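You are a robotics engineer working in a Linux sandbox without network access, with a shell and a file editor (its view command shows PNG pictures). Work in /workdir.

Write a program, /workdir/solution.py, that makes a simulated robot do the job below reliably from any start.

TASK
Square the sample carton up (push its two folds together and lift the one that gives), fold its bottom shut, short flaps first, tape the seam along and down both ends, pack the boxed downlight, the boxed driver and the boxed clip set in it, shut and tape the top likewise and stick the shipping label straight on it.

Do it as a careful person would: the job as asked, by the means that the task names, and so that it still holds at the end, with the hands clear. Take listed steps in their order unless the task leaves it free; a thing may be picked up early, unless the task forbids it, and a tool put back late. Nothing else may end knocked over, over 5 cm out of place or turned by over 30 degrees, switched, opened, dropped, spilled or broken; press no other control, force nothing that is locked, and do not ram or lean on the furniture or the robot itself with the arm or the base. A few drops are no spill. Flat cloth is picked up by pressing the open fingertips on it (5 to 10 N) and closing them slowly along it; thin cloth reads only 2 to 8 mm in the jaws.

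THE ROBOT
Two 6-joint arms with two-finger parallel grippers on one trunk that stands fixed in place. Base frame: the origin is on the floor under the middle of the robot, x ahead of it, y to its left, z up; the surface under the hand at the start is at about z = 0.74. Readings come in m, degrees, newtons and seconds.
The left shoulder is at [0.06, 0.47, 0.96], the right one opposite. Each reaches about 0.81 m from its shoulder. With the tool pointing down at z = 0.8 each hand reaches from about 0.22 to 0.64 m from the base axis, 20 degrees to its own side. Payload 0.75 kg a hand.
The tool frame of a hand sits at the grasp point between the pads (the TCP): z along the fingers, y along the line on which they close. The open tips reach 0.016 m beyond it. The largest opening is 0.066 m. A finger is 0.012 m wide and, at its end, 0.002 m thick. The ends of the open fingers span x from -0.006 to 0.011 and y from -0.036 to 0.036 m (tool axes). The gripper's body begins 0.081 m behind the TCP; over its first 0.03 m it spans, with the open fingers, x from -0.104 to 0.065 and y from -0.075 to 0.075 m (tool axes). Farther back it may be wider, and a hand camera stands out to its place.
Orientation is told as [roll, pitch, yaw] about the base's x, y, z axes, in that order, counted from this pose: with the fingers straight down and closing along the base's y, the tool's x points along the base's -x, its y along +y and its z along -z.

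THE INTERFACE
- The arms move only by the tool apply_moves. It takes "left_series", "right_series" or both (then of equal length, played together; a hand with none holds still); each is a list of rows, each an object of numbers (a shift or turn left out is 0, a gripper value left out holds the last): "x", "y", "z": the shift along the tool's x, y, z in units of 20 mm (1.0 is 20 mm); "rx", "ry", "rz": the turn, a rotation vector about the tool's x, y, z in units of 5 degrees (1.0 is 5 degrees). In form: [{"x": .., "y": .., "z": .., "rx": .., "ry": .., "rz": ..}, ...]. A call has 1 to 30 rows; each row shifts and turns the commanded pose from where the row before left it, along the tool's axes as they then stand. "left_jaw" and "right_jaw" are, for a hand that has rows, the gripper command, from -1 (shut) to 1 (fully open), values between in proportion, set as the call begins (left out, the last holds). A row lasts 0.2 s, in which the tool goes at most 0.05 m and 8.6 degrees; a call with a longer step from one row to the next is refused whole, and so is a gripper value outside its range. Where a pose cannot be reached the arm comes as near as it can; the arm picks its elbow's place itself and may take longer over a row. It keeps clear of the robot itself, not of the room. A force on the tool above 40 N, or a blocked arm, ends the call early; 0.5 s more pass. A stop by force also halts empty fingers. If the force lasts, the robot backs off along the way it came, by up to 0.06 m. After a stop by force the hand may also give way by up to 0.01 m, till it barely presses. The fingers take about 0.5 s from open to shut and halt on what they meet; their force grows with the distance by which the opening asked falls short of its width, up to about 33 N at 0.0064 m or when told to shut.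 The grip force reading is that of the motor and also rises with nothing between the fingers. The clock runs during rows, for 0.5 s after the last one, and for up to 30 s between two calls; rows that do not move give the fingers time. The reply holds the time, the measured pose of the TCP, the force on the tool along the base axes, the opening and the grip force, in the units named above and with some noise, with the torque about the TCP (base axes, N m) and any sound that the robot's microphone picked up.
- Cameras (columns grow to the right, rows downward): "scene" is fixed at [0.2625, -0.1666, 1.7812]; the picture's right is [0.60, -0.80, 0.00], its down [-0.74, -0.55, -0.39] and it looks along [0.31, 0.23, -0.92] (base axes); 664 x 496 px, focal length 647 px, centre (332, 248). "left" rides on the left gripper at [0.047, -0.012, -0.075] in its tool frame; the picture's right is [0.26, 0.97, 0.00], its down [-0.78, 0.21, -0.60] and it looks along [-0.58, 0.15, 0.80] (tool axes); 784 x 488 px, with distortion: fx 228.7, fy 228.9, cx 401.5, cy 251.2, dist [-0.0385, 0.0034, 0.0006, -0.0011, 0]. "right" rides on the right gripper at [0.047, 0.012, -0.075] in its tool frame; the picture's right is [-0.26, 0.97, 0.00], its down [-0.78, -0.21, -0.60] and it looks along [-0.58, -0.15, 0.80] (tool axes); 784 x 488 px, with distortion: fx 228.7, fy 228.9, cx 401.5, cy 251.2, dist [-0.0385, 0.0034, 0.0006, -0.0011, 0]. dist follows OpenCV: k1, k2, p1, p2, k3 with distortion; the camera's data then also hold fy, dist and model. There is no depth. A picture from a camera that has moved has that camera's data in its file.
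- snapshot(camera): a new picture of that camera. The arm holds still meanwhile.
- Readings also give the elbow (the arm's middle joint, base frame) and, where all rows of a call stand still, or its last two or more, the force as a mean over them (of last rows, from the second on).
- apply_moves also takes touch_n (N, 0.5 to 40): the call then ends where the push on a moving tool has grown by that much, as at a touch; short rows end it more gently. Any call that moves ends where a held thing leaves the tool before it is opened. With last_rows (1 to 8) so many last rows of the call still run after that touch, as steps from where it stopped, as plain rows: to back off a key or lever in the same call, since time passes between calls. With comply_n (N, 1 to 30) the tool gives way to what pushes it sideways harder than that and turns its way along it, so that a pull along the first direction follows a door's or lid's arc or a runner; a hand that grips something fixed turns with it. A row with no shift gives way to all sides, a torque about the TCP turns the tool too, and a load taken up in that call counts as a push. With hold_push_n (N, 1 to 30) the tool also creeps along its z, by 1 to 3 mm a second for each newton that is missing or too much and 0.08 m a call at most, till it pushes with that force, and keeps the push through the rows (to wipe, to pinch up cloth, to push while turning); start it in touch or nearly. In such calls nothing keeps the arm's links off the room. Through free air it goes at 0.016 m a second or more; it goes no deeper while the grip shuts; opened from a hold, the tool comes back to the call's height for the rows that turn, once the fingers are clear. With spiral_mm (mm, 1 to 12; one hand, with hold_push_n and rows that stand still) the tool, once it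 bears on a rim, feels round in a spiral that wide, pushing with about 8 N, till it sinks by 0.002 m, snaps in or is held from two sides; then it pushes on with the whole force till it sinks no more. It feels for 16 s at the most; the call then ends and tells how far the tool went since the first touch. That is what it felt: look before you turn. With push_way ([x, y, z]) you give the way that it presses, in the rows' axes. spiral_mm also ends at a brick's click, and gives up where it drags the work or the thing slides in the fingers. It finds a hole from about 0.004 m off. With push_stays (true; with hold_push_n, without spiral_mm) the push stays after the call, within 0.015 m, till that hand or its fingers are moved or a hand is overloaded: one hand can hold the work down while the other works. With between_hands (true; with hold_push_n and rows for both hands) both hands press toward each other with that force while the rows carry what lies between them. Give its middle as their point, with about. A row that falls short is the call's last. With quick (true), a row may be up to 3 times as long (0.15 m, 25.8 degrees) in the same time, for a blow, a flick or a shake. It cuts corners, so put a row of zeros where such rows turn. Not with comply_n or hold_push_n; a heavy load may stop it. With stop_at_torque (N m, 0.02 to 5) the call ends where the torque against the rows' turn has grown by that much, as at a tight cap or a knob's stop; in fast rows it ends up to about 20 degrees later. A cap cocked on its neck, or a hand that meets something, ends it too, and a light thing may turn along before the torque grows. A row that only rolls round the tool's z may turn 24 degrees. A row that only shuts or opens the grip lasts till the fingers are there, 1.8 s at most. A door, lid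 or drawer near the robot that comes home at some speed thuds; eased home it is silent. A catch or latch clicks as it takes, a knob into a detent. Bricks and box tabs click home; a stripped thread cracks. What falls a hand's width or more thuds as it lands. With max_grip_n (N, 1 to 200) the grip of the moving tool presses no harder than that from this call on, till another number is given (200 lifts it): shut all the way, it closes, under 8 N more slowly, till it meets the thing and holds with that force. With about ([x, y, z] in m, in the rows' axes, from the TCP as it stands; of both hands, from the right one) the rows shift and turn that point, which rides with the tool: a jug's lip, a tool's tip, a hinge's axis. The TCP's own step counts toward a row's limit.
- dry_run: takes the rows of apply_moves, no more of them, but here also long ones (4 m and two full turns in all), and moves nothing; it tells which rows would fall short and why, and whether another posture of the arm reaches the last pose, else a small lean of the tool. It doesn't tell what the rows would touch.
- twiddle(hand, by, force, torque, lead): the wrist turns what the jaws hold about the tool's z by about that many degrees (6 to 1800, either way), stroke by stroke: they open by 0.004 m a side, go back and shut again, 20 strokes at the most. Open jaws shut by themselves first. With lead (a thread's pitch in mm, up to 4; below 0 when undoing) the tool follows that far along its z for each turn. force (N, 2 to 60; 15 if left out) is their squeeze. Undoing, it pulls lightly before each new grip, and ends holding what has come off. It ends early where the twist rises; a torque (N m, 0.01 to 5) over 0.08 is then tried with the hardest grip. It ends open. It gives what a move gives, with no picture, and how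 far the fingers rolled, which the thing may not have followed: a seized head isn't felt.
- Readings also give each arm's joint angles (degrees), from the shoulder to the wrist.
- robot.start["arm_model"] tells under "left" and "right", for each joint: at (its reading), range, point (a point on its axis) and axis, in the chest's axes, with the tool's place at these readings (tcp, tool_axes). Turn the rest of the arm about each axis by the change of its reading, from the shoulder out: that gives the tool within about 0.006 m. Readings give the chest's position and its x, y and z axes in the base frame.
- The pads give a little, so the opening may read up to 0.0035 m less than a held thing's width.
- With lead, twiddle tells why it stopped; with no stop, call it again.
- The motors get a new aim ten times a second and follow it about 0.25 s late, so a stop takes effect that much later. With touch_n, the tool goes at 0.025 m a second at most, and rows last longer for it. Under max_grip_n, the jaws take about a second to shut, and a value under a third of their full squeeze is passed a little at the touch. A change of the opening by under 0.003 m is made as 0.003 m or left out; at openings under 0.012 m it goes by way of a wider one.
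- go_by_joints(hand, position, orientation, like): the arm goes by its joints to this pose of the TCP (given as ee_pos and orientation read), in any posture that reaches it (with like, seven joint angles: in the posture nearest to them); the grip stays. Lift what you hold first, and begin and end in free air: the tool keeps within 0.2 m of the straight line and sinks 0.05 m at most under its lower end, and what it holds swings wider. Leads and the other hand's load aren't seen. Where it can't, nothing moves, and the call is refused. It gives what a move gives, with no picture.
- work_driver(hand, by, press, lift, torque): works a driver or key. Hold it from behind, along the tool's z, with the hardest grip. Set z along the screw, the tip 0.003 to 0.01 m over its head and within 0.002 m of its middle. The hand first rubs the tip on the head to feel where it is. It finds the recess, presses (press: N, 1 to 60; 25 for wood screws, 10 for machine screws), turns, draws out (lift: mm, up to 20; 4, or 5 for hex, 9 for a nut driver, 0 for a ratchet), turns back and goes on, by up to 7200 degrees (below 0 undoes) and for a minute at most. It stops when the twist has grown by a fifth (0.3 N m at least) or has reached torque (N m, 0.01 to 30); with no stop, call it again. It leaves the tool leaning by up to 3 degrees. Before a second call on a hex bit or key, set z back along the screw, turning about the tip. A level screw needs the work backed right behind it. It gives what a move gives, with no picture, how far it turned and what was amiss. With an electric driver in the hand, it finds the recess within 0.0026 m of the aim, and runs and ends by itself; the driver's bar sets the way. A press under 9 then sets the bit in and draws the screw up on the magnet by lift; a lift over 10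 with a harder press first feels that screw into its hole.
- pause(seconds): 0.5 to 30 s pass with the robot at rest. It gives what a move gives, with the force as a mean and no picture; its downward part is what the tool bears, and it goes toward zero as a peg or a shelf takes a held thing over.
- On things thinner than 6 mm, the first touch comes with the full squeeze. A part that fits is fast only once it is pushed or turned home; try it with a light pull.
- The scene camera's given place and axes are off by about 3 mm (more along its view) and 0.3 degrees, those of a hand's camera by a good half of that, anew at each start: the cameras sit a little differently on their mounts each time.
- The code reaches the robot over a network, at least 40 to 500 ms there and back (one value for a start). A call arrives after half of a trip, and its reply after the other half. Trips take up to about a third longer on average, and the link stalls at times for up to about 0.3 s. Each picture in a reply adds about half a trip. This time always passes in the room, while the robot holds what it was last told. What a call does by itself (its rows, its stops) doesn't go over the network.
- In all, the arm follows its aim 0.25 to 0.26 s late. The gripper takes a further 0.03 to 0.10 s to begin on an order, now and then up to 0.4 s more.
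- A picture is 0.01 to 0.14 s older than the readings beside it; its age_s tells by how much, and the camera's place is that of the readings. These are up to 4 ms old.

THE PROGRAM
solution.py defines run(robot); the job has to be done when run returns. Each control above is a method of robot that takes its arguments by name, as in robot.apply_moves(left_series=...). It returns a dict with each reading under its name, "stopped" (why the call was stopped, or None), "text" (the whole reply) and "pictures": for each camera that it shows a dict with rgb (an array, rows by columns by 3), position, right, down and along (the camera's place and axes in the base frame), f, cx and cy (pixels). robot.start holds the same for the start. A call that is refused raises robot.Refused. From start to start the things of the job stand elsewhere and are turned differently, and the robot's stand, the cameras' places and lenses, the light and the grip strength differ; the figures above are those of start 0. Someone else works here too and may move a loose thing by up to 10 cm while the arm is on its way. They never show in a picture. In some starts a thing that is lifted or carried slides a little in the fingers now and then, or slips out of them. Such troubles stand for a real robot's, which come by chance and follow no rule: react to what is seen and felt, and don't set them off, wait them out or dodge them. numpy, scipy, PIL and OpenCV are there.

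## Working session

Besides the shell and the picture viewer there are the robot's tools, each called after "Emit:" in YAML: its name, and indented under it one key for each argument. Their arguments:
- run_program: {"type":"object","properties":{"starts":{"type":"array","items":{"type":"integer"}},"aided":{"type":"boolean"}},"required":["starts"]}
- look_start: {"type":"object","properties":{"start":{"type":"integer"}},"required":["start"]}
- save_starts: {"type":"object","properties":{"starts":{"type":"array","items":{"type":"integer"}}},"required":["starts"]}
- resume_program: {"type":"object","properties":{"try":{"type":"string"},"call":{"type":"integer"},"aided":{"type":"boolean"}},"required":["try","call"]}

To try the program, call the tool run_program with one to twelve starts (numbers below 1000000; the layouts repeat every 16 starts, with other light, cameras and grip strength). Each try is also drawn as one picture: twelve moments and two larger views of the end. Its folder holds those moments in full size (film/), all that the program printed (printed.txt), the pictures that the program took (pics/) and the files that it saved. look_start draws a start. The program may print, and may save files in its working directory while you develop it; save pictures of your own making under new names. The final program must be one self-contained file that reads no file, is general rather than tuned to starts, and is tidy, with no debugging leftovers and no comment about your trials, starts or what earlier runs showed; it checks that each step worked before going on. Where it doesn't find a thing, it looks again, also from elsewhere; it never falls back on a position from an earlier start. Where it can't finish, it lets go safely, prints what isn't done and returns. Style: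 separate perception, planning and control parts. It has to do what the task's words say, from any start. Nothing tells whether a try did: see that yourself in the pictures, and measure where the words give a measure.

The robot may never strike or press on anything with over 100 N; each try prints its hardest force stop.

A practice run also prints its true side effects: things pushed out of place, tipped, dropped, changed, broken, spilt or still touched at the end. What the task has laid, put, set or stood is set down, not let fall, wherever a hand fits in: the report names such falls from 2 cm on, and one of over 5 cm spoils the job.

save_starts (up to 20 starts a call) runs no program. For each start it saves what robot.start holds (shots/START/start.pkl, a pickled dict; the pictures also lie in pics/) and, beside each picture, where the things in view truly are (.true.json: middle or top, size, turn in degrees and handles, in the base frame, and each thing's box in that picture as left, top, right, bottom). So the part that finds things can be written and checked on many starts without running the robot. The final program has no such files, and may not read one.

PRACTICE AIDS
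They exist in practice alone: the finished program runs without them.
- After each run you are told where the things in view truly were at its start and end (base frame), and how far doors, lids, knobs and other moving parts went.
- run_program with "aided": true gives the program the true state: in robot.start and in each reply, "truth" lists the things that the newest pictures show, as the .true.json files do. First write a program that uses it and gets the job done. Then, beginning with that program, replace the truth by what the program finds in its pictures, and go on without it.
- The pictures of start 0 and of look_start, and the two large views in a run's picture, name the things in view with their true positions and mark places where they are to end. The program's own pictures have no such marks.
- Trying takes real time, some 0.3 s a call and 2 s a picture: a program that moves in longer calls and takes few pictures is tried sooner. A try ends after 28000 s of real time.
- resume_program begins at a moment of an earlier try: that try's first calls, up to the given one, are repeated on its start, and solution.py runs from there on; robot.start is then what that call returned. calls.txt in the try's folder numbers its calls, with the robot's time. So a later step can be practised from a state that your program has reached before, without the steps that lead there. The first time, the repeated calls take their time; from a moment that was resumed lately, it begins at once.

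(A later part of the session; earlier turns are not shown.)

```bash
cd /workdir; sed -n 440,865p dev/src/60_job.py
```

```text
        near, fold, away = ({hand: [self.carton.frame @ tips for tips in plan_short_flap(hand, most)[k]]
                             for hand in HANDS} for k in range(3))
        for hand in HANDS:
            self.approach(hand, near[hand] + fold[hand], 0.0)
        rig.move(**near, settle=True)
        self.expected = [self.carton.with_flaps(*short, 0, 0) for short in ((rest, rest), (rest, 20), (20, rest))]
        rig.move(**fold, speed=0.04)
        DEV.peek(self, "shorts")  #dev
        rig.wait(50)
        rig.move(**away, speed=0.08)
        self.park(*HANDS)
        self.see_carton()
        if min(self.carton.upper[SHORT]) < 60:
            raise Trouble("a short flap does not stay down")

    def bend_far_flap(self):
        """The left hand pinches its long flap and bends it so far that it stays half folded.

        Short flaps that stand up would bar it, so the right hand holds those down till it is over them.
        """
        rig, frame, barred = self.rig, self.carton.frame, min(self.carton.upper[SHORT]) < 93
        wedge = [frame @ wedging(z) for z in (0.12, 0.04, -0.032)]
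        near = [frame @ pinching_far_flap(0, 0.07).shifted(up * Z) for up in (0.04, 0.0)]
        bend = [frame @ pinching_far_flap(angle) for angle in (0, 10, 20, 30, 42, 53, 64, 75)]
        self.approach("left", near + bend, 0.04)
        rig.move(left=near[1:], settle=True)
        if barred:
            self.approach("right", wedge, WIDEST)
            rig.move(right=wedge[1:2], settle=True)
            rig.move(right=wedge[2:], speed=0.03)
            DEV.peek(self, "wedged")  #dev
        rig.move(left=bend[:1], speed=0.06, settle=True)
        rig.grip("left", 0.0)
        self.expected = [self.carton.with_flaps(*np.maximum(self.carton.upper[SHORT], 87), 0, 38)]
        rig.move(left=bend[:5], speed=0.03)
        if barred:
            rig.grip("right", 0.03)
            rig.move(right=wedge[1::-1] + [wedge[0].shifted(0.12 * frame.axes[:, 1])], speed=0.08)
        rig.move(left=bend[5:], speed=0.03)
        DEV.peek(self, "onward")  #dev
        rig.wait(40)
        rig.move(left=bend[:3:-1], speed=0.04)
        rig.grip("left", 0.03)
        rig.move(left=[frame @ pinching_far_flap(42, 0.07)], speed=0.06)
        self.park(*HANDS)
        self.see_carton()
        if self.carton.upper[3] < 25:
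            raise Trouble("the long flap does not stay bent")

    def come_to_flap(self, hand, near, fold):
        near = [self.carton.frame @ tips for tips in near]
        self.approach(hand, near + fold, WIDEST if hand == "left" else 0.0)
        self.rig.move(**{hand: near}, settle=True)

    def fold_long_flaps(self):
        """Folds both long flaps shut, and leaves the left hand holding them."""
        rig = self.rig
        if self.carton.upper[2] < 15:
            self.place_carton(self.work, SEAM)
        if self.carton.upper[3] < 25:
            self.bend_far_flap()
        frame, (first, pairs) = self.carton.frame, plan_long_flaps()
        first, fold = [frame @ tips for tips in first], placed(frame, pairs)
        self.come_to_flap("left", way_to_flap(on_far_flap, 25), first + fold["left"])
        self.expected = [self.carton.with_flaps(90, 90, *long) for long in ((90, 90), (40, 90), (90, 45), (45, 45))]
        rig.move(left=first + fold["left"][:1], speed=0.03)
        DEV.peek(self, "first")  #dev
        self.come_to_flap("right", way_to_flap(on_near_flap), fold["right"])
        rig.move(**fold, speed=0.03)
        DEV.peek(self, "longs")  #dev
        rig.press(-Z, left=frame @ holding_seam(13))
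        rig.move(right=[self.right.aim.pushing().shifted(frame.axes @ [-0.03, 0.09, 0.09])])
        self.park("right")
        self.see_carton()
        DEV.hands(self, "held")  #dev
        self.check_shut()

    def check_shut(self):
        if min(self.carton.upper[LONG]) < SHUT:
            self.expected = [self.carton.with_flaps(90, 90, 45, 45)]
            raise Trouble("the long flaps are not shut")

    # ---- taping

    def seal(self):
        """Shuts the long flaps and tapes them, and tapes again what is then seen to be bare."""
        if min(self.carton.upper[LONG]) < SHUT:
            self.fold_long_flaps()
            DEV.here(self, "tape")  #dev
        bare = self.see_seam() if self.left.parked else SEAM_PARTS
        for torque in WALL_TORQUES:
            if bare:
                self.tape_seam(bare, torque)
                bare = self.see_seam()
                DEV.here(self, "again %s" % bare) if bare else None  #dev
        if bare:
            self.undone.append(f"taping all of the {'top' if self.carton.closed_below else 'bottom'} seam")

    def plan_gun_lift(self):
        """How the gun can be taken from where it lies, or None."""
        def spare(lift):
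            path = lift.taking()
            return max((self.right.spare(path, joints) for joints in self.right.postures(path[0])[1:]), default=0.0)

        lifts = (GunLift(self.scene.gun, *lean, sweep) for lean in GUN_LEANS for sweep in GUN_SWEEPS)
        lift = first_good(lifts, spare, 6.0)
        DEV.log("   lift", lift.lean, lift.pitch, lift.sweep, spare(lift))  #dev
        return lift if spare(lift) > 1 else None

    def come_over_gun(self):
        """Opens the right hand above the gun, and sees from there that it still lies as it did."""
        known = self.scene.gun
        self.rig.grip("right", WIDEST)
        if not is_near(known, self.see_gun(self.rig.look_around("right")), 0.015, 10):
            raise Trouble("the tape gun has been moved")
        self.gun_home = self.gun_home or self.scene.gun

    def bring_gun(self, goal):
        """Sees to it that the gun lies on its plate at a place, however and wherever it has come to rest."""
        rig, arm, obstacles = self.rig, self.right, self.scene.obstacles(but="gun") + self.carton.solids()
        for _ in range(8):
            gun = self.see_gun()
            if gun.axes[2, 2] > 0.5 and is_near(gun, goal, 0.025, 15):
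                return
            moves = plan_gun_moves(gun, goal, obstacles)
            path, force = next((move for move in moves if arm.best_spare(move[0]) > 3), (None, 0))
            if path is None:
                raise OutOfReach("the tape gun lies so that it cannot be taken")
            DEV.log("   MOVE GUN", force, len(path), path[1].origin * 1000, path[1].axes[:, 2])  #dev
            self.approach("right", path, WIDEST)
            if not shows_gun(rig.look("right"), gun, obstacles):
                self.come_over_gun()
            self.gun_home = self.gun_home or gun
            rig.move(right=[path[0], path[1].pushing().shifted(-0.04 * path[1].axes[:, 2])], settle=True,
                     jaws={"right": GUN_OPENING if force else 0.0})
            rig.move(right=path[1:2], speed=0.06)
            if force:
                rig.grip("right", 0.0, force)
            rig.move(right=path[1:-1], speed=0.05)
            DEV.peek(self, "slid", "gun", cam="right")  #dev
            if force:
                rig.grip("right", GUN_OPENING)
            rig.move(right=path[-1:])
            self.park("right")
        raise Trouble("the tape gun cannot be brought to its place")

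    def take_gun(self):
        """Takes the gun by its handle, with the wrist flipped. One that does not lie handy is first brought to lie so."""
        rig, arm, gun = self.rig, self.right, self.see_gun()
        if not (gun.axes[2, 2] > 0.5 and is_near(gun, self.gun_start, 0.12, 40) and self.plan_gun_lift()):
            self.bring_gun(self.gun_start)
        lift = self.plan_gun_lift()
        if lift:
            rig.swing("right", arm.postures(lift.grip(0.13))[1])
            self.come_over_gun()
            lift = self.gun_lift = self.plan_gun_lift()
        if not lift:
            raise OutOfReach("the tape gun lies so that it cannot be taken")
        rig.move(right=[lift.grip(0.13), lift.grip(0.06)], settle=True, jaws={"right": GUN_OPENING})
        rig.move(right=[lift.grip()] * 3, speed=0.06)
        DEV.hands(self, "at gun")  #dev
        rig.grip("right", 0.0)
        self.hold, arm.tool = Hold(lift.hang), gun_as_tool(lift.hang, 90)
        arm.load, arm.weight, arm.weight_centre = "tape gun", GUN_WEIGHT, GUN_GRIP.local(GUN_BALANCE)
        rig.move(right=lift.rollers(), speed=0.1)
        self.see_held_gun()

    def return_gun(self):
        """Sees to it that the gun lies where it was taken from."""
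        if self.right.load:
            self.put_gun_back()
            self.park("right")
        self.bring_gun(self.gun_home)

    def put_gun_back(self):
        """Lays the gun down as it was taken up. It is looked at once more over its place, as it may have slid."""
        rig, arm, lift = self.rig, self.right, self.gun_lift
        away = [self.carton.frame @ roller for roller in plan_leaving_seam()]
        ahead = self.carton.frame.local(arm.aim.origin)
        if ahead[1] < 0.1:
            rise = arm.aim.pushing().shifted(Z * max(0.0, LID + 0.04 - ahead[2]))
            rig.move(right=[rise] + away[1 if ahead[0] > 0 else 2:])
        for stops in (1, 2):
            self.see_held_gun(math.inf)
            DEV.gun(self, "back")  #dev
            arm.tool = FINGERTIP
            ways = (replace(lift, sweep=sweep, lean=lift.lean + more).laying(self.hold.hang)
                    for more in (0, 4) for sweep in GUN_SWEEPS)
            path = first_good(ways, arm.spare, 4.0)
            DEV.log("   lay", arm.spare(path))  #dev
            rig.move(right=path[:stops], settle=stops == 2)
        rig.move(right=path[2:], speed=0.06)
        self.scene.gun = lift.gun
        arm.unload()
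        rig.move(right=[arm.aim] * 2)
        rig.grip("right", GUN_OPENING)
        rig.move(right=[arm.aim.shifted(0.13 * Z).turned(turn(lift.gun.axes[:, 0], 6) @ turn(lift.gun.axes[:, 1], -6))])

    def pry_on_wall(self, place, free, pry, torque):
        """Sets the roller on a place of an end wall, and pries on till the wrist bears that much torque more than when free.

        Gives the pry that it took, or None if the roller has slipped off.
        """
        frame, end, z = place
        arm, most = self.right, 0.0
        while True:
            self.rig.move(right=[frame @ on_wall(end, z, pry, 4.5)] * 2, speed=0.025)
            borne = end * (arm.torque - free) @ arm.tcp.axes[:, 2]
            DEV.log("      pry %.1f borne %.2f op %.1f" % (pry, borne, arm.opening * 1000))  #dev
            if borne < max(most - 0.2, 0.02 * pry - 0.1):
                return None
            if borne > torque or pry >= MOST_PRY:
                return pry
            most, pry = max(most, borne), min(pry + min(1 + 6 * (torque - borne), 3.5), MOST_PRY)

    def tape_wall(self, end, torque):
        """Presses the roller on an end wall, anew if it is seen to wander off, and rolls it down and up that wall."""
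        rig = self.rig
        for tried, drift in enumerate(WALL_DRIFTS[end], 1):
            self.see_held_gun()
            frame, z, rolled = self.carton.frame @ Frame(-drift * Y), WALL_STARTS[end], False
            rig.move(right=[frame @ on_wall(end, z, gap=0.011)], speed=0.05, settle=True)
            DEV.gun(self, "ready")  #dev
            rig.heard.clear()  #dev
            free = self.right.torque
            pry = self.pry_on_wall((frame, end, z), free, 2.0, torque)
            DEV.gun(self, "z %.0f pry %d rips %d" % (z * 1000, pry or -1, rig.times_heard("rip")), ())  #dev
            if pry:
                roller = self.right.tcp @ gun_as_tool(self.see_hold(-0.75 * end * pry).hang)
                _, aside, height = self.carton.frame.local(roller.origin) - LID * Z
                DEV.gun(self, "seen %.0f %.0f" % (aside * 1000, height * 1000), ())  #dev
                rolled = abs(aside + WALL_DRIFTS[end][-1]) < 0.011 or tried == len(WALL_DRIFTS[end])
            for stop in WALL_RUNS[end] if rolled else ():
                if pry:
                    z = stop + np.clip(WALL_STARTS[end] - height, -0.008, 0.016 if end == NEAR_END else 0.008)
                    pry = self.pry_on_wall((frame, end, z), free, pry, torque)
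                    DEV.gun(self, "run %.0f p%d rips %d" % (z * 1000, pry or -1, rig.times_heard("rip")))  #dev
            rig.move(right=[frame @ on_wall(end, z, 3, gap=0.012)], speed=0.05)
            if rolled:
                return

    def land_on_top(self):
        """Presses the roller on the seam close to its far end, and gives the carton's frame as it is felt."""
        rig, frame = self.rig, self.carton.frame
        for inside in (0.016, 0.028):
            coming = [on_top(-END - 0.018, gap=0.012, slope=95), on_top(inside - END, gap=0.012)]
            rig.move(right=[frame @ roller for roller in coming], speed=0.08)
            self.see_held_gun()
            rig.move(right=[frame @ on_top(inside - END, gap=0.008)], speed=0.05, settle=True)
            lower = rig.press(-Z, right=frame @ on_top(inside - END, 9))["right"]
            DEV.gun(self, "on top %.0f" % (lower * 1000))  #dev
            if lower < 0.012:
                return frame.shifted(-lower * Z)
        raise Trouble("the roller slips off the carton's edge")

    def tape_top(self):
        """Runs the roller along the seam. The left hand gives way to it once the tape holds the flaps."""
        rig, arm, frame = self.rig, self.right, self.carton.frame
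        rig.heard.clear()  #dev
        seam = self.land_on_top()
        rig.move(right=[seam @ on_top(-0.04, 9)], speed=0.03)
        DEV.gun(self, "third rips %d" % rig.times_heard("rip"))  #dev
        rig.move(left=[frame @ holding_seam(0).shifted([0.01, 0, 0.02]), frame @ holding_aside(up=0.02)], settle=True)
        rig.press(-Z, left=frame @ holding_aside(8))
        rig.move(right=[seam @ on_top(END - 0.04, 9)], speed=0.03)
        height = arm.aim.origin[2]
        self.see_held_gun()
        seam = seam.shifted(Z * (arm.aim.origin[2] - height))
        rig.move(right=[seam @ on_top(END - 0.002, 9)], speed=0.03)
        DEV.gun(self, "end rips %d" % rig.times_heard("rip"))  #dev
        rig.move(right=[frame @ on_top(END - 0.002, gap=0.01)], speed=0.05)

    def hold_seam(self):
        frame = self.carton.frame
        way = [frame @ holding_seam(0).shifted(up * Z) for up in (0.09, 0.015)]
        self.approach("left", way + [frame @ holding_aside()], WIDEST)
        self.rig.move(left=way[1:], settle=True)
        self.rig.press(-Z, left=frame @ holding_seam(13))

    def tape_seam(self, parts, torque):
        """Runs the gun up the far end, along the top and down the near end, but past ends that are not named."""
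        rig = self.rig
        if self.left.parked:
            self.hold_seam()
        try:
            self.persist(self.take_gun, ("right",))
        finally:
            self.expected = [self.carton.with_flaps(90, 90, *long) for long in ((90, 90), (45, 90), (90, 45), (45, 45))]
        frame = self.carton.frame
        rig.move(right=[frame @ on_wall(FAR_END, 0.03, gap=0.04)])
        if FAR_END in parts:
            rig.move(right=[frame @ on_wall(FAR_END, WALL_STARTS[FAR_END], gap=0.015)])
            self.tape_wall(FAR_END, torque)
        self.tape_top()
        if NEAR_END in parts:
            rig.move(left=[self.left.aim.pushing(-18 * Z)], speed=0.03)
            round_edge = ((0.018, 0.005), (0.0, 0.015), (WALL_STARTS[NEAR_END], 0.015))
            rig.move(right=[frame @ on_wall(NEAR_END, z, gap=gap) for z, gap in round_edge], speed=0.08)
            self.tape_wall(NEAR_END, torque)
        rig.move(right=[frame @ plan_leaving_seam()[0]], speed=0.08)
        rig.move(left=[frame @ holding_aside(up=up) for up in (0.0, 0.06)])
        self.park("left")
        with suppress(Trouble):
            self.persist(self.return_gun, ("right",))

    # ---- packing

    def pack(self, name):
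        """Packs a box, unless it has slipped into the carton already, and sees that it is in there."""
        if seen_inside(self.rig.look_around(), self.carton, name) < 0.3:
            self.place_carton(choose_packing_place(self.scene), 180)
            self.put_in(name, *self.plan_putting_in(name))
            inside = seen_inside(self.rig.look_around("left"), self.carton, name)
            DEV.things("inside %.2f" % inside, "boxed")  #dev
            self.park("left")
            if inside < 0.3:
                raise Trouble(f"the {name} is not to be seen in the carton")
        del self.scene.boxes[name]

    def plan_putting_in(self, name):
        """The grip on a box and its turn in the carton. A box that does not lie handy is first set so."""
        for _ in range(3):
            plan = plan_packing(self.see_box(name), name, self.carton, self.scene.obstacles(but=name) + self.carton.solids())
            if plan:
                return plan
            zone = Solids([block([-0.17, -0.15, -0.1], [0.17, 0.15, 0.1])]).placed(self.carton.frame)
            if not (self.set_aside(name, zone) or self.draw_in(name)):
                break
            self.park("left")
        raise OutOfReach(f"the {name} cannot be taken so that it goes into the carton")

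    def put_in(self, name, grip, turned):
        rig = self.rig
        self.pick_box("left", name, grip)
        rig.move(left=[over_carton(self.left.aim)])
        self.see_carton()
        size = self.scene.boxes[name].size
        way_in = plan_way_in(self.carton, berth(self.carton, name, size, turned) @ grip)
        rig.move(left=carrying("left", self.left.aim, way_in[0], size, grip))
        rig.move(left=way_in[1:2], speed=0.06, settle=True)
        rig.move(left=way_in[2:], speed=0.04)
        DEV.peek(self, "in", name)  #dev
        rig.grip("left", size[1] + 0.007)
        self.left.unload()
        rig.move(left=way_in[2:3], speed=0.05)
        if name == "downlight":
            shove = plan_shoving(self.carton, way_in[-1])
            rig.move(left=shove[:1], speed=0.05)
            rig.move(left=shove[1:], speed=0.04, jaws={"left": 0.0})
        rig.move(left=way_in[1::-1], speed=0.08)

    # ---- the label

    def take_label(self):
        """Peels the label off its feeder, and makes the hinge of its pinched third the tool."""
        rig, arm = self.rig, self.right
        grip = self.label_grip = plan_label_grip(arm, self.scene, self.carton)
        lay = [frame @ grip.tips for frame in grip.laying(self.carton.frame @ LABEL_PLACE)]
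        self.approach("right", grip.taking(self.scene.label) + grip.peeling(self.scene.label) + lay, LABEL_OPENING)
        known, self.scene.label = self.scene.label, self.see_label(self.scene.label, rig.look_around("right"))
        if norm(self.scene.label.origin - known.origin) > 0.015:
            raise Trouble("the label has been moved")
        take = grip.taking(self.scene.label)
        rig.move(right=take[:3], speed=0.1, settle=True)
        rig.move(right=take[3:], speed=0.04, settle=True)
        DEV.peek(self, "at label", "shipping")  #dev
        rig.grip("right", 0.0)
        rig.move(right=grip.peeling(self.scene.label), speed=0.04)
        arm.tool = FINGERTIP @ grip.tips.inverse()

    def lay_label(self):
        """Lays the label on the carton's top, beside the seam. The left hand holds it there while the right one leaves."""
        rig, arm = self.rig, self.right
        self.take_label()
        self.see_carton()
        grip, place = self.label_grip, self.carton.frame @ LABEL_PLACE
        lay = grip.laying(place)
        rig.move(right=lay[:2], speed=0.1, settle=True)
        find = partial(fit_held_label, held=arm.pose, droops=LABEL_DROOPS, screen=self.carton.solids())
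        arm.tool = arm.tcp.inverse() @ self.search("label in the hand", find, place.origin)
        DEV.things("held, goal %s %.1f" % ((place.origin * 1000).round(), place.yaw), "shipping")  #dev
        rig.move(right=lay[1:2], speed=0.04, settle=True)
        rig.move(right=lay[2:], speed=0.02)
        arm.unload()
        self.dab(place, [(THIRD, 0.0), (0.01, 0.0), (0.028, 0.0)])
        rig.grip("right", 0.012)
        leave = grip.leaving(arm.aim)
        rig.move(right=leave[:2], speed=0.02)
        DEV.peek(self, "out", "shipping")  #dev
        rig.move(right=leave[2:])
        self.park("right")

    def press_label(self):
        self.dab(self.carton.frame @ LABEL_PLACE, [(x * THIRD, y) for y in (0.0, 0.024, -0.024) for x in (0, -1.1, 1.1)])
        self.rig.move(left=[self.left.aim.pushing().shifted(0.07 * Z)])
        self.park("left")
        self.see_carton()
        label = self.see_label(self.carton.frame @ LABEL_PLACE)
        if abs(wrap(label.yaw - self.carton.frame.yaw, 180)) > 8:
            raise Trouble("the label lies askew")

    def dab(self, label, spots):
        """Presses the left fingertips on one spot of the label after another, and stays on the last."""
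        rig = self.rig
        if self.left.parked:
            self.approach("left", [dabbing(label, *spots[0], up=0.08), dabbing(label, THIRD), dabbing(label, -THIRD)], 0.0)
        else:
            rig.move(left=[self.left.aim.pushing().shifted(0.012 * Z)], speed=0.04)
        rig.move(left=[dabbing(label, *spots[0], up=0.012)], settle=True)
        label = label.shifted(-Z * rig.press(-Z, left=dabbing(label, *spots[0], 8))["left"])
        path = [self.left.aim]
        for spot in spots[1:]:
            path += [path[-1].pushing().shifted(0.01 * Z), dabbing(label, *spot, up=0.01)] + [dabbing(label, *spot, 8)] * 3
        rig.move(left=path[1:], speed=0.04)


def run(robot):
    job = Job(robot)
    steps = job.steps()
    for done, (_, step) in enumerate(steps):
        try:
            job.persist(step)
        except Exception:
            job.undone += [words for words, _ in steps[done:]]
            break
    print("Not done: " + "; ".join(job.undone) if job.undone else "The carton is packed, taped and labelled.")
```

```bash
cd /workdir; grep -n "def hover_over" -A8 dev/src/*.py; cat dev/src/49_plan_label.py; grep -n -i "trouble" -B6 -A12 runs/106_start220/printed.txt | head -80
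```

```text
dev/src/42_plan_room.py:119:def hover_over(tips):
dev/src/42_plan_room.py-120-    return tips.shifted(0.035 * Z - 0.05 * tips.axes[:, 2])
dev/src/42_plan_room.py-121-
dev/src/42_plan_room.py-122-
dev/src/42_plan_room.py-123-def within_reach(hand, tips, margin=3.0):
dev/src/42_plan_room.py-124-    """Whether the hand can put its fingertips there with its wrist bent the usual way."""
dev/src/42_plan_room.py-125-    solutions = joint_solutions(hand, tips @ FINGERTIP.inverse())
dev/src/42_plan_room.py-126-    return bool(solutions) and joint_margin(solutions[0]) > margin and solutions[0][4] > 10
dev/src/42_plan_room.py-127-


# ======================================================================================
# Planning: the label. It is held by the third that overhangs its feeder, which bends up along a hinge.
# ======================================================================================

LABEL_PLACE = Frame([0.001, 0.042, LID], turn(Z, 180))
LAYING_PITCH, LABEL_DROOPS = 20.0, (15.0, 8.0)
LABEL_OPENING = 0.03


def hinge(label, pitch, up=0.0, ahead=0.0):
    """The frame of a label's overhanging third about its hinge, bent up by the pitch."""
    return label @ Frame([ahead - THIRD / 2, 0, up], turn(Y, pitch))


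@dataclass
class LabelGrip:
    """The right fingertips round the label's end. The hand may come in from the side, by the skew."""
    pitch: float
    skew: float

    @property
    def tips(self):
        """The fingertips in the hinge's frame."""
        return Frame([0.001 * sin(self.skew) - 0.025, 0, 0], turn(Z, self.skew) @ axes_along(X, Y))

    def taking(self, label):
        """Down behind the label's end, forward with the lower finger under it, and up till it lies on that finger."""
        there = hinge(label, self.pitch) @ self.tips
        under = there.shifted(-Z * max(0.0, 0.025 * sin(self.pitch) - LABEL_OPENING / 2 * cos(self.pitch) + 0.009))
        behind = under.shifted(-0.032 * unit(there.axes[:, 2] * [1, 1, 0]))
        above = Frame(behind.origin + 0.15 * Z, (hinge(label, LAYING_PITCH) @ self.tips).axes)
        return [above, behind.shifted(0.04 * Z), behind, under, there]

    def peeling(self, label):
        stages = (self.pitch, 0.02, -0.015), (self.pitch, 0.05, -0.025), (LAYING_PITCH, 0.14, -0.03)
        return [hinge(label, pitch, up, ahead) @ self.tips for pitch, up, ahead in stages]

    def laying(self, place):
        """The hinge comes down so that the label's far edge stays where it first touches."""
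        slopes = LAYING_PITCH + np.cumsum(LABEL_DROOPS)
        drop, short = THIRD * sum(map(sin, slopes)), THIRD * (2 - sum(map(cos, slopes)))
        return [hinge(place, LAYING_PITCH, up, short * min(up / drop, 1) ** 2)
                for up in (0.1, 0.062, 0.04, 0.025, 0.012, 0.004)]

    def leaving(self, tips):
        back, across = tips.axes[:, 2], unit(cross(Z, tips.axes[:, 2]))
        return [tips.shifted(up * Z - far * back - aside * across).turned(turn(across, pitch))
                for far, up, aside, pitch in ((0.012, 0, 0, 5), (0.024, 0.005, 0, 11), (0.025, 0.08, 0.12, 10))]


def plan_label_grip(arm, scene, carton):
    """The plainest grip on the label with which the right hand has room both to take and to lay it."""
    skin = hand_solids(LABEL_OPENING).skin(0.015)
    skin = FINGERTIP.local(skin[skin[:, 2] < -0.07])
    obstacles = scene.obstacles() + Solids([block([0.1, -0.7, 0], [0.9, 0.7, TABLE])]) + carton.solids()

    def merit(grip):
        take, lay = grip.taking(scene.label), [frame @ grip.tips for frame in grip.laying(carton.frame @ LABEL_PLACE)]
        room = min(obstacles.distance(tips.at(skin)).min() for tips in take[2:] + lay[-1:])
        path = take + grip.peeling(scene.label) + lay + grip.leaving(lay[-1])
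        return min(room / 0.012, arm.best_spare(path) / 6 if room > 0 else 0.0)

    grips = sorted(itertools.product((16, 22, 28, 34, 40), (0, 15, -15, 30, 45)),
                   key=lambda grip: grip[0] + 0.3 * abs(grip[1]))
    grip = first_good((LabelGrip(*grip) for grip in grips), merit, 1.0)
    DEV.log("   label grip", grip, merit(grip))  #dev
    return grip


def dabbing(label, x, y=0.0, force=0.0, up=0.0):
    """The shut left fingertips on the laid label, leaning away from the right hand."""
    return label @ Frame([x, y, 0.002 + up], leaning(125, 34, 35), -force * Z)
1:Trouble: the left arm's joints cannot follow at [ 0.4 -0.1  0.9]: [53. 61. 22. 18. 68. 57.]
```

```bash
cd /workdir; cat dev/src/50_control.py; cat dev/src/44_plan_carton.py
```

```text
# ======================================================================================
# Control
# ======================================================================================

ROW_TIME, MOST_ROWS, FAST = 0.2, 30, 0.24


class Arm:
    """One arm: where it truly is, where it is meant to be, and the command that gets it there.

    The joints are springs with friction. A command therefore lies beyond the aim by what they give
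    under the arm's weight, the load and the force to exert, plus a trim learnt in free air.
    """
    STIFFNESS = np.array([88.0, 250.0, 245.0, 58.0, 100.0, 35.0])
    STICTION = np.array([0.23, 0.49, 0.43, 0.11, 0.09, 0.22])
    SAG_AT_WRIST = np.array([0.0, 1.45, 1.25, 0.0, 0.0, 0.0])
    SAG_AT_TCP = np.array([0.0, 0.65, 0.8, 2.4, 1.6, 0.0])

    def __init__(self, hand, calibration, reply):
        self.hand, self.calibration = hand, calibration
        self.trim, self.heading, self.grip_limit = np.zeros(6), np.zeros(6), FULL_GRIP
        self.note(reply)
        self.give_up_aim()
        self.unload()

    def unload(self):
        self.tool, self.load, self.weight, self.weight_centre = FINGERTIP, None, 0.0, ZERO

    def note(self, reply):
        """Takes in the readings. The pose is read more finely than the joints, and so refines them."""
        axes = Rotation.from_euler("xyz", reply[self.hand + "_orientation"], degrees=True).as_matrix() @ DOWN
        self.reading = Frame(reply[self.hand + "_ee_pos"], axes)
        joints = np.delete(reply[self.hand + "_joint angles"], 2)
        posture = Posture(self.hand, joints)
        miss = posture.tcp.offset_to(self.reading)
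        scale = np.array([1e4] * 3 + [math.degrees(20)] * 3)
        slope = posture.jacobian(posture.tcp.origin) * scale[:, None] * math.radians(1)
        miss = np.r_[miss[:3], np.radians(miss[3:])] * scale
        self.joints = joints + np.linalg.solve(slope.T @ slope + np.eye(6) / 0.05 ** 2, slope.T @ miss)
        self.opening = reply[self.hand + "_opening"]
        self.force = np.array(reply[self.hand + "_wrist_force"])
        self.torque = np.array(reply[self.hand + "_ft_torque"])

    def give_up_aim(self):
        self.command, self.planned, self.push, self.twist = self.reading, self.joints, ZERO, ZERO

    @property
    def parked(self):
        return norm(self.planned - PARKED) < 5

    @property
    def tcp(self):
        return self.calibration.true_tcp(self.hand, self.joints)

    @property
    def pose(self):
        return self.tcp @ self.tool

    @property
    def aim(self):
        return (self.calibration.true_tcp(self.hand, self.planned) @ self.tool).pushing(self.push, self.twist)

    def course(self, frames, start=None, margin=1.0):
        """The joint readings at which the tool stands in each of some closely spaced frames."""
        offsets, foot, _ = self.calibration.of_arm(self.hand)
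        tcps = [(frame @ self.tool.inverse()).shifted(-foot) for frame in frames]
        start = self.planned if start is None else start
        return [joints - offsets for joints in trace(self.hand, start + offsets, tcps, margin)]

    def spare(self, frames, start=None):
        """The least that the joints keep from their stops, and the wrist from straight, along a path."""
        try:
            path = ([self.aim] if start is None else []) + list(frames)
            course = self.course(densify([path], 0.03)[0], start, -30)
        except OutOfReach:
            return -math.inf
        bend = np.sign((self.planned if start is None else start)[4])
        offsets = self.calibration.of_arm(self.hand)[0]
        return min(min(joint_margin(joints), joint_margin(joints + offsets), bend * joints[4]) for joints in course)

    def can_follow(self, frames, margin=4.0):
        return self.spare(frames) >= margin

    def can_hurry(self, way, then=()):
        """Whether the tool can go a way fast with no sudden swing of a joint, and then follow a path."""
        try:
            course = self.course(densify([[self.aim] + way], FAST * ROW_TIME)[0])
        except OutOfReach:
            return False
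        return np.abs(np.diff([self.planned] + course, axis=0)).max() < 35 and self.can_follow(way + list(then))

    def postures(self, frame):
        """The joint readings that put the tool in a frame: with the wrist bent as usual, and flipped."""
        offsets, foot, _ = self.calibration.of_arm(self.hand)
        return [joints - offsets for joints in joint_solutions(self.hand, (frame @ self.tool.inverse()).shifted(-foot))]

    def best_spare(self, frames):
        return max((self.spare(frames[:1] + frames, joints) for joints in self.postures(frames[0])), default=-math.inf)

    def posture_for(self, frames):
        """The joint readings at the first frame from which the arm follows the rest with most to spare."""
        path = list(frames[:1]) + list(frames)
        options = [(self.spare(path, joints), joints) for joints in self.postures(path[0])]
        spare, joints = max(options, key=lambda option: option[0], default=(0.0, None))
        DEV.log("   postures", options) if spare < 1 else None  #dev
        if spare < 1:
            raise OutOfReach(f"no posture of the {self.hand} arm suits the path from {np.round(path[0].origin, 2)}")
        return joints

    def springs(self, joints, push, twist):
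        """By how much the joints give under the load and while the tool exerts a force and a torque."""
        posture = Posture(self.hand, joints + self.calibration.of_arm(self.hand)[0])
        torque = posture.jacobian((posture.tcp @ self.tool).origin).T @ np.r_[push, twist]
        torque += self.weight * posture.jacobian(posture.tcp.at(self.weight_centre))[2]
        return (np.degrees(torque / self.STIFFNESS) + self.SAG_AT_WRIST * posture.jacobian(posture.wrist)[2]
                + self.SAG_AT_TCP * posture.jacobian(posture.tcp.origin)[2])

    def lead(self, joints, push=ZERO, twist=ZERO):
        """Makes these joints the aim, and gives the joints to command for it."""
        sprung = joints + self.springs(joints, push, twist)
        step = sprung - self.planned - self.springs(self.planned, self.push, self.twist)
        self.heading = np.where(np.abs(step) > 0.02, np.sign(step), self.heading)
        self.planned, self.push, self.twist = joints, push, twist
        led = sprung + self.STICTION * self.heading + self.trim
        self.led = np.clip(led, *JOINT_RANGES.T)  #dev
        return np.clip(led, *JOINT_RANGES.T)

    def correct(self):
        """Trims away what the arm now misses its aim by. For free air only."""
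        miss = self.planned - self.joints
        self.trim = np.clip(self.trim + 0.9 * miss, -2.0, 2.0)
        self.heading = np.where(np.abs(miss) > 0.03, np.sign(miss), self.heading)

    def row(self, command):
        change = Frame().offset_to(self.command.inverse() @ command)
        self.command = command
        return dict(zip(("x", "y", "z", "rx", "ry", "rz"), map(float, change / ([0.02] * 3 + [5.0] * 3))))


class Rig:
    """Both arms and the cameras. All moves are given as true frames of the hands' tools."""

    def __init__(self, robot):
        self.robot, self.calibration = robot, Calibration()
        self.arms = {hand: Arm(hand, self.calibration, robot.start) for hand in HANDS}
        self.left, self.right = self.arms.values()
        self.at_rest = True
        self.heard = []  #dev

    def call(self, name, **arguments):
        try:
            reply = getattr(self.robot, name)(**arguments)
        except self.robot.Refused as refusal:
            raise OutOfReach(str(refusal)) from refusal
        for arm in self.arms.values():
            arm.note(reply)
        self.at_rest = name == "pause"
        self.heard.append(str(reply.get("heard") or ""))  #dev
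        return reply

    def times_heard(self, sound): return sum(heard.count(sound) for heard in self.heard)  #dev
    def look(self, camera):
        if not self.at_rest:
            self.wait(0.9)
        picture = self.robot.snapshot(camera=camera)["pictures"][camera]
        view = View(camera, picture, {hand: (arm.joints, arm.opening) for hand, arm in self.arms.items()})
        DEV.saw(self, view)  #dev
        return self.calibration.correct(view)

    def look_around(self, *hands):
        """Views from the scene camera, from the parked hands and from the named ones."""
        return [self.look(camera) for camera in ("scene",) + HANDS
                if camera not in HANDS or camera in hands or self.arms[camera].parked]

    def wait(self, seconds):
        while seconds > 0:
            self.call("pause", seconds=min(seconds, 30))
            seconds -= 30

    def move(self, speed=0.15, settle=False, jaws=None, **paths):
        """Takes each named hand's tool through its frames, the hands in step. Jaws are given as openings."""
        arms = [self.arms[hand] for hand in paths]
        dense = densify([[arm.aim] + list(paths[arm.hand]) for arm in arms], speed * ROW_TIME)
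        courses = [arm.course(frames) for arm, frames in zip(arms, dense)]
        commands = [[Posture(arm.hand, arm.lead(joints, frame.push, frame.twist)).tcp
                     for joints, frame in zip(course, frames)]
                    for arm, course, frames in zip(arms, courses, dense)]
        self.play(arms, [rest + rest[-1:] * (3 if settle else 1) for rest in commands], jaws or {})
        DEV.moved(self, arms, settle)  #dev
        if settle:
            self.settle(*paths)

    def play(self, arms, commands, jaws):
        """Sends commanded poses as rows. It goes on where only something has slid off a hand that carries nothing."""
        while commands[0]:
            commands, done = densify([[arm.command] + rest for arm, rest in zip(arms, commands)], 0.048, 8.2), MOST_ROWS
            series = {arm.hand + "_series": [arm.row(command) for command in rest[:done]]
                      for arm, rest in zip(arms, commands)}
            series.update({hand + "_jaw": 2 * opening / WIDEST - 1 for hand, opening in jaws.items()})
            stop = self.call("apply_moves", **series)["stopped"]
            slid = stop and re.search(r"row (\d+) \((\w+) hand\): the held thing left", stop)
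            if slid and self.arms[slid[2]] in arms and not self.arms[slid[2]].load:
                done = int(slid[1]) - 1
                self.take_up(arms)
            else:
                self.check(stop, arms)
            commands = [rest[done:] for rest in commands]

    def take_up(self, moving):
        """A stop drops the commands of both arms. One that stood pressing on something does so again."""
        for arm in self.arms.values():
            dropped, arm.command = arm.command, arm.reading
            if arm not in moving and arm.push.any():
                self.call("apply_moves", **{arm.hand + "_series": [
                    arm.row(command) for command in densify([[arm.reading, dropped, dropped]], 0.01)[0]]})

    def check(self, stop, moving):
        if stop:
            self.take_up(moving)
            for arm in moving:
                arm.give_up_aim()
            raise Trouble(f"a move was stopped: {stop}")

    def settle(self, *hands):
        """Brings hands that stand in free air onto their aims."""
        for most in (0.025, 0.012, 0.012):
            misses = {arm: arm.pose.offset_to(arm.aim) for arm in map(self.arms.get, hands)}
            off = [arm for arm, miss in misses.items() if norm(miss[:3]) > 0.001 or norm(miss[3:]) > 1]
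            for arm in off:
                DEV.log("   SETTLE", arm.hand, most, misses[arm][:3] * 1000, arm.force) if norm(misses[arm][:3]) > 0.5 * most else None  #dev
                if norm(misses[arm][:3]) > most:
                    arm.trim = np.zeros(6)
                    raise Trouble(f"the {arm.hand} hand is held up by something")
                arm.correct()
            if off:
                self.move(**{arm.hand: [arm.aim] * 3 for arm in off})

    def press(self, way, **aims):
        """Brings tools up against surfaces with their aims' forces; gives how much farther that way each one lay.
        The force rises at the last, so that friction in the joints does not eat it up if the surface gives."""
        farther = dict.fromkeys(aims, 0.0)
        for _ in range(2):
            self.move(**{hand: [aim.shifted(farther[hand] * way).pushing(aim.push - ease * way) for ease in (2, 0, 0)]
                         for hand, aim in aims.items()}, speed=0.02)
            farther = {hand: (self.arms[hand].pose.origin - aim.origin) @ way for hand, aim in aims.items()}
        return farther

    def swing(self, hand, joints):
        """Takes an arm to these joint readings by its joints, which may bend the wrist the other way.
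        Where the robot finds no way there, it goes in stages."""
        try:
            self.go_by_joints(self.arms[hand], joints)
        except OutOfReach:
            for stage in np.linspace(self.arms[hand].joints, joints, 4)[1:]:
                self.go_by_joints(self.arms[hand], stage)

    def go_by_joints(self, arm, joints):
        arm.trim = np.zeros(6)
        led = arm.lead(np.array(joints, float))
        command = Posture(arm.hand, led).tcp
        orientation = Rotation.from_matrix(command.axes @ DOWN).as_euler("xyz", degrees=True)
        try:
            reply = self.call("go_by_joints", hand=arm.hand, position=command.origin.tolist(),
                              orientation=orientation.tolist(), like=np.insert(led, 2, 0.0).tolist())
        except OutOfReach:
            arm.planned = arm.joints
            raise
        arm.command = command
        self.check(reply["stopped"], [arm])

    def grip(self, hand, opening, force=FULL_GRIP):
        """Sets the jaws, to press with this force at the most, and waits for them."""
        arm = self.arms[hand]
        limit, arm.grip_limit = {} if force == arm.grip_limit else {"max_grip_n": force}, force
        rows = {hand + "_series": [{}] * (8 if limit else 4), hand + "_jaw": 2 * opening / WIDEST - 1}
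        self.call("apply_moves", **rows, **limit)


# ======================================================================================
# Planning: squaring the carton up and turning it over
# ======================================================================================

SEAM = 152.0
OVERBENT = 135.0
STRADDLE = 0.05


def at_fold(y, z, lean, push=(0, 0)):
    """Fingertips in a lying carton's ground frame, leaning to the right, pushing along y and z."""
    return Frame([0, y, z], turn(X, lean) @ DOWN, [0, *push])


def raised_fold(corner):
    """The y and z of the crease that rises as the carton opens."""
    return -LENGTH / 2 - WIDTH * cos(corner), BOARD + WIDTH * sin(corner)


def beside_fold(corner, force):
    """The shut right fingertips beside the rising fold, which bears on the finger's flank."""
    y, z = raised_fold(corner)
    depth, lean = np.interp(corner, (20, 40, 60, 80), (0.002, 0.006, 0.011, 0.014)), np.interp(corner, (20, 60), (8, 0))
    y -= BOARD * sin(corner) + 0.002 + depth * math.tan(math.radians(20 - lean))
    return at_fold(y, z + BOARD - depth, lean, (force, 0))


def astride_fold(corner, clear, push=(0, 0)):
    """The open right fingertips astride the raised fold: one on the end wall, one this far above the top."""
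    y, z = raised_fold(corner)
    lean = min(45, 90 - corner / 2)
    drop = STRADDLE * sin(lean) - BOARD - clear
    inward = min(drop - 1.4 * BOARD, (drop * cos(corner) - BOARD) / sin(corner))
    return at_fold(y + inward + STRADDLE / 2 * cos(lean), z - drop + STRADDLE / 2 * sin(lean), lean, push)


def stopper(corner, force, gap=0.0):
    """The left fingertips planted on the table at the fold that stays down, leaning away from the rising wall."""
    return at_fold(LENGTH / 2 + 0.004 + gap, 0.001, np.interp(corner, (30, 70), (-29, -43)), (-force, -4))


def plan_opening():
    """Both hands' paths, in the ground frame, that push the folds together and lift the one that gives."""
    left, right = LENGTH / 2 + 0.003, -LENGTH / 2 - WIDTH - 0.003
    near = [(at_fold(left + 0.012, z, -29), at_fold(right - 0.012, z, 8)) for z in (0.16, 0.02)]
    near.append((at_fold(left + 0.008, 0.005, -29), at_fold(right - 0.008, 0.006, 8)))
    lift = [(at_fold(left, 0.003, -29, (-1, 0)), at_fold(right, 0.005, 8, (1, 0))),
            (stopper(0, 3), at_fold(right, 0.005, 8, (3, 0))),
            (stopper(0, 8), at_fold(right, 0.005, 8, (8, 0))),
            (stopper(0, 11), at_fold(right + 0.002, 0.04, 8, (11, 1))),
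            (stopper(0, 23), at_fold(right + 0.002, 0.04, 8, (23, 2)))]
    lift += [(stopper(corner, force), beside_fold(corner, force))
             for corner, force in ((20, 18), (30, 12), (40, 9), (50, 8), (60, 7), (70, 6), (82, 4))]
    lower = [(stopper(corner, 1), beside_fold(corner, 0)) for corner in (70, 60, 50, 40, 30, 20)]
    return near, lift, lower + [(at_fold(left + 0.02, z, -29), at_fold(right - 0.005, z + 0.06, 8)) for z in (0.01, 0.12)]


def plan_straddling(corner, slide):
    """Both hands' paths that take the half open carton by its raised fold and bring it up to square,
    while they slide it so far to the right."""
    aside = astride_fold(corner, 0.013).shifted(-0.045 * Y)
    near = [(stopper(corner, 0, 0.012).pushing().shifted(Z * up), aside.shifted(Z * rise))
            for up, rise in ((0.2, 0.12), (0.006, 0.0))]
    lift = [(stopper(corner, 0, 0.002), astride_fold(corner, 0.013))]
    for c, slid in zip(np.linspace(corner + 3, 87, 7), np.linspace(0, slide, 7)):
        lift.append((stopper(c, 3).shifted(-slid * Y), astride_fold(c, 0.008, (3.5, 1)).shifted(-slid * Y)))
    return near, lift


def plan_overbend():
    """The right hand's path that bends the carton past square, and the one that lets it come back.

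    It presses down while it pushes, so that the table holds the carton once the left hand has left.
    """
    there = [astride_fold(corner, 0, push) for corner, push in (
        (95, (3, -13)), (103, (2, -11)), (111, (1, -9)), (119, (1, -8)), (127, (1, -7)), (OVERBENT, (3, -11)))]
    back = [astride_fold(corner, 0, (0, -1)) for corner in (127, 119, 111, 103, 95)]
    away = astride_fold(84, 0.012)
    return there, back + [away, away.shifted(0.03 * (Z - Y)), away.shifted(0.12 * Z - 0.05 * Y)]


@dataclass
class Tumble:
    """Turning the carton over between two hands that press on opposite walls.

    The grips are given in a level frame whose y runs along the axis, toward the left hand. The left
    hand's open fingers turn the carton; the right hand's shut ones are a pivot.
    """
    start: Frame
    end: Frame
    span: float
    angle: float
    rolls: tuple
    lift: float
    force: float
    pivot_lean: float = 0.0

    def pose(self, hand, where, share, lean, gap=0.0, force=0.0):
        s = SIDE[hand]
        roll = self.rolls[0] + share * self.angle if hand == "left" else self.rolls[1]
        lean = lean if hand == "left" else max(lean, self.pivot_lean)
        axes = turn(X, s * lean) @ turn(Y, roll) @ axes_along(-s * Y, -Z)
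        return where @ Frame(s * (self.span / 2 + gap) * Y, axes, -s * force * Y)

    def paths(self, hand):
        """The way in, the squeeze, the turn in the air, and the way out."""
        high = [frame.shifted(Z * (self.lift - frame.origin[2])) for frame in (self.start, self.end)]
        way_in = [self.pose(hand, self.start.shifted(Z * (1.06 - self.start.origin[2])), 0, 7, 0.07),
                  self.pose(hand, self.start, 0, 7, 0.04), self.pose(hand, self.start, 0, 7, 0.012)]
        squeeze = [self.pose(hand, self.start, 0, 7, 0, force) for force in (0.0, self.force)]
        turning = [self.pose(hand, high[0].blend(high[1], share), share, 0, 0, self.force)
                   for share in np.linspace(0, 1, 13)]
        turning += [self.pose(hand, self.end.shifted(Z * up), 1, 7, 0, self.force) for up in (0.012, 0.0)]
        way_out = [self.pose(hand, self.end, 1, 7, gap) for gap in (0.0, 0.04)]
        way_out.append(self.pose(hand, self.end.shifted(Z * (1.06 - self.end.origin[2])), 1, 7, 0.09))
        return way_in, squeeze, turning, way_out


def plan_standing_up(carton, work):
    """The lying carton's near end goes up. The hands press on its end walls, a little above their middle."""
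    above = 0.04
    start = standing(*carton.frame.at(above * Y), carton.frame.yaw - 90)
    end = standing(work[0] + above, work[1], TABLE + LONG_HINGE + FLAP, 0)
    return Tumble(start, end, LENGTH + 2 * BOARD, 90, (-90, 15), TABLE + 0.2, 13.0)


def plan_flip(carton, goal):
    """The carton is turned upside down about its width. The hands press near its centre of gravity."""
    start = standing(*carton.frame.at(-0.015 * Z), carton.frame.yaw - 180)
    end = standing(*goal.frame.at(0.015 * Z), goal.frame.yaw - 180)
    return Tumble(start, end, WIDTH + 2 * BOARD, 180, (-180, 0), TABLE + 0.215, 9.0, 14.0)
```

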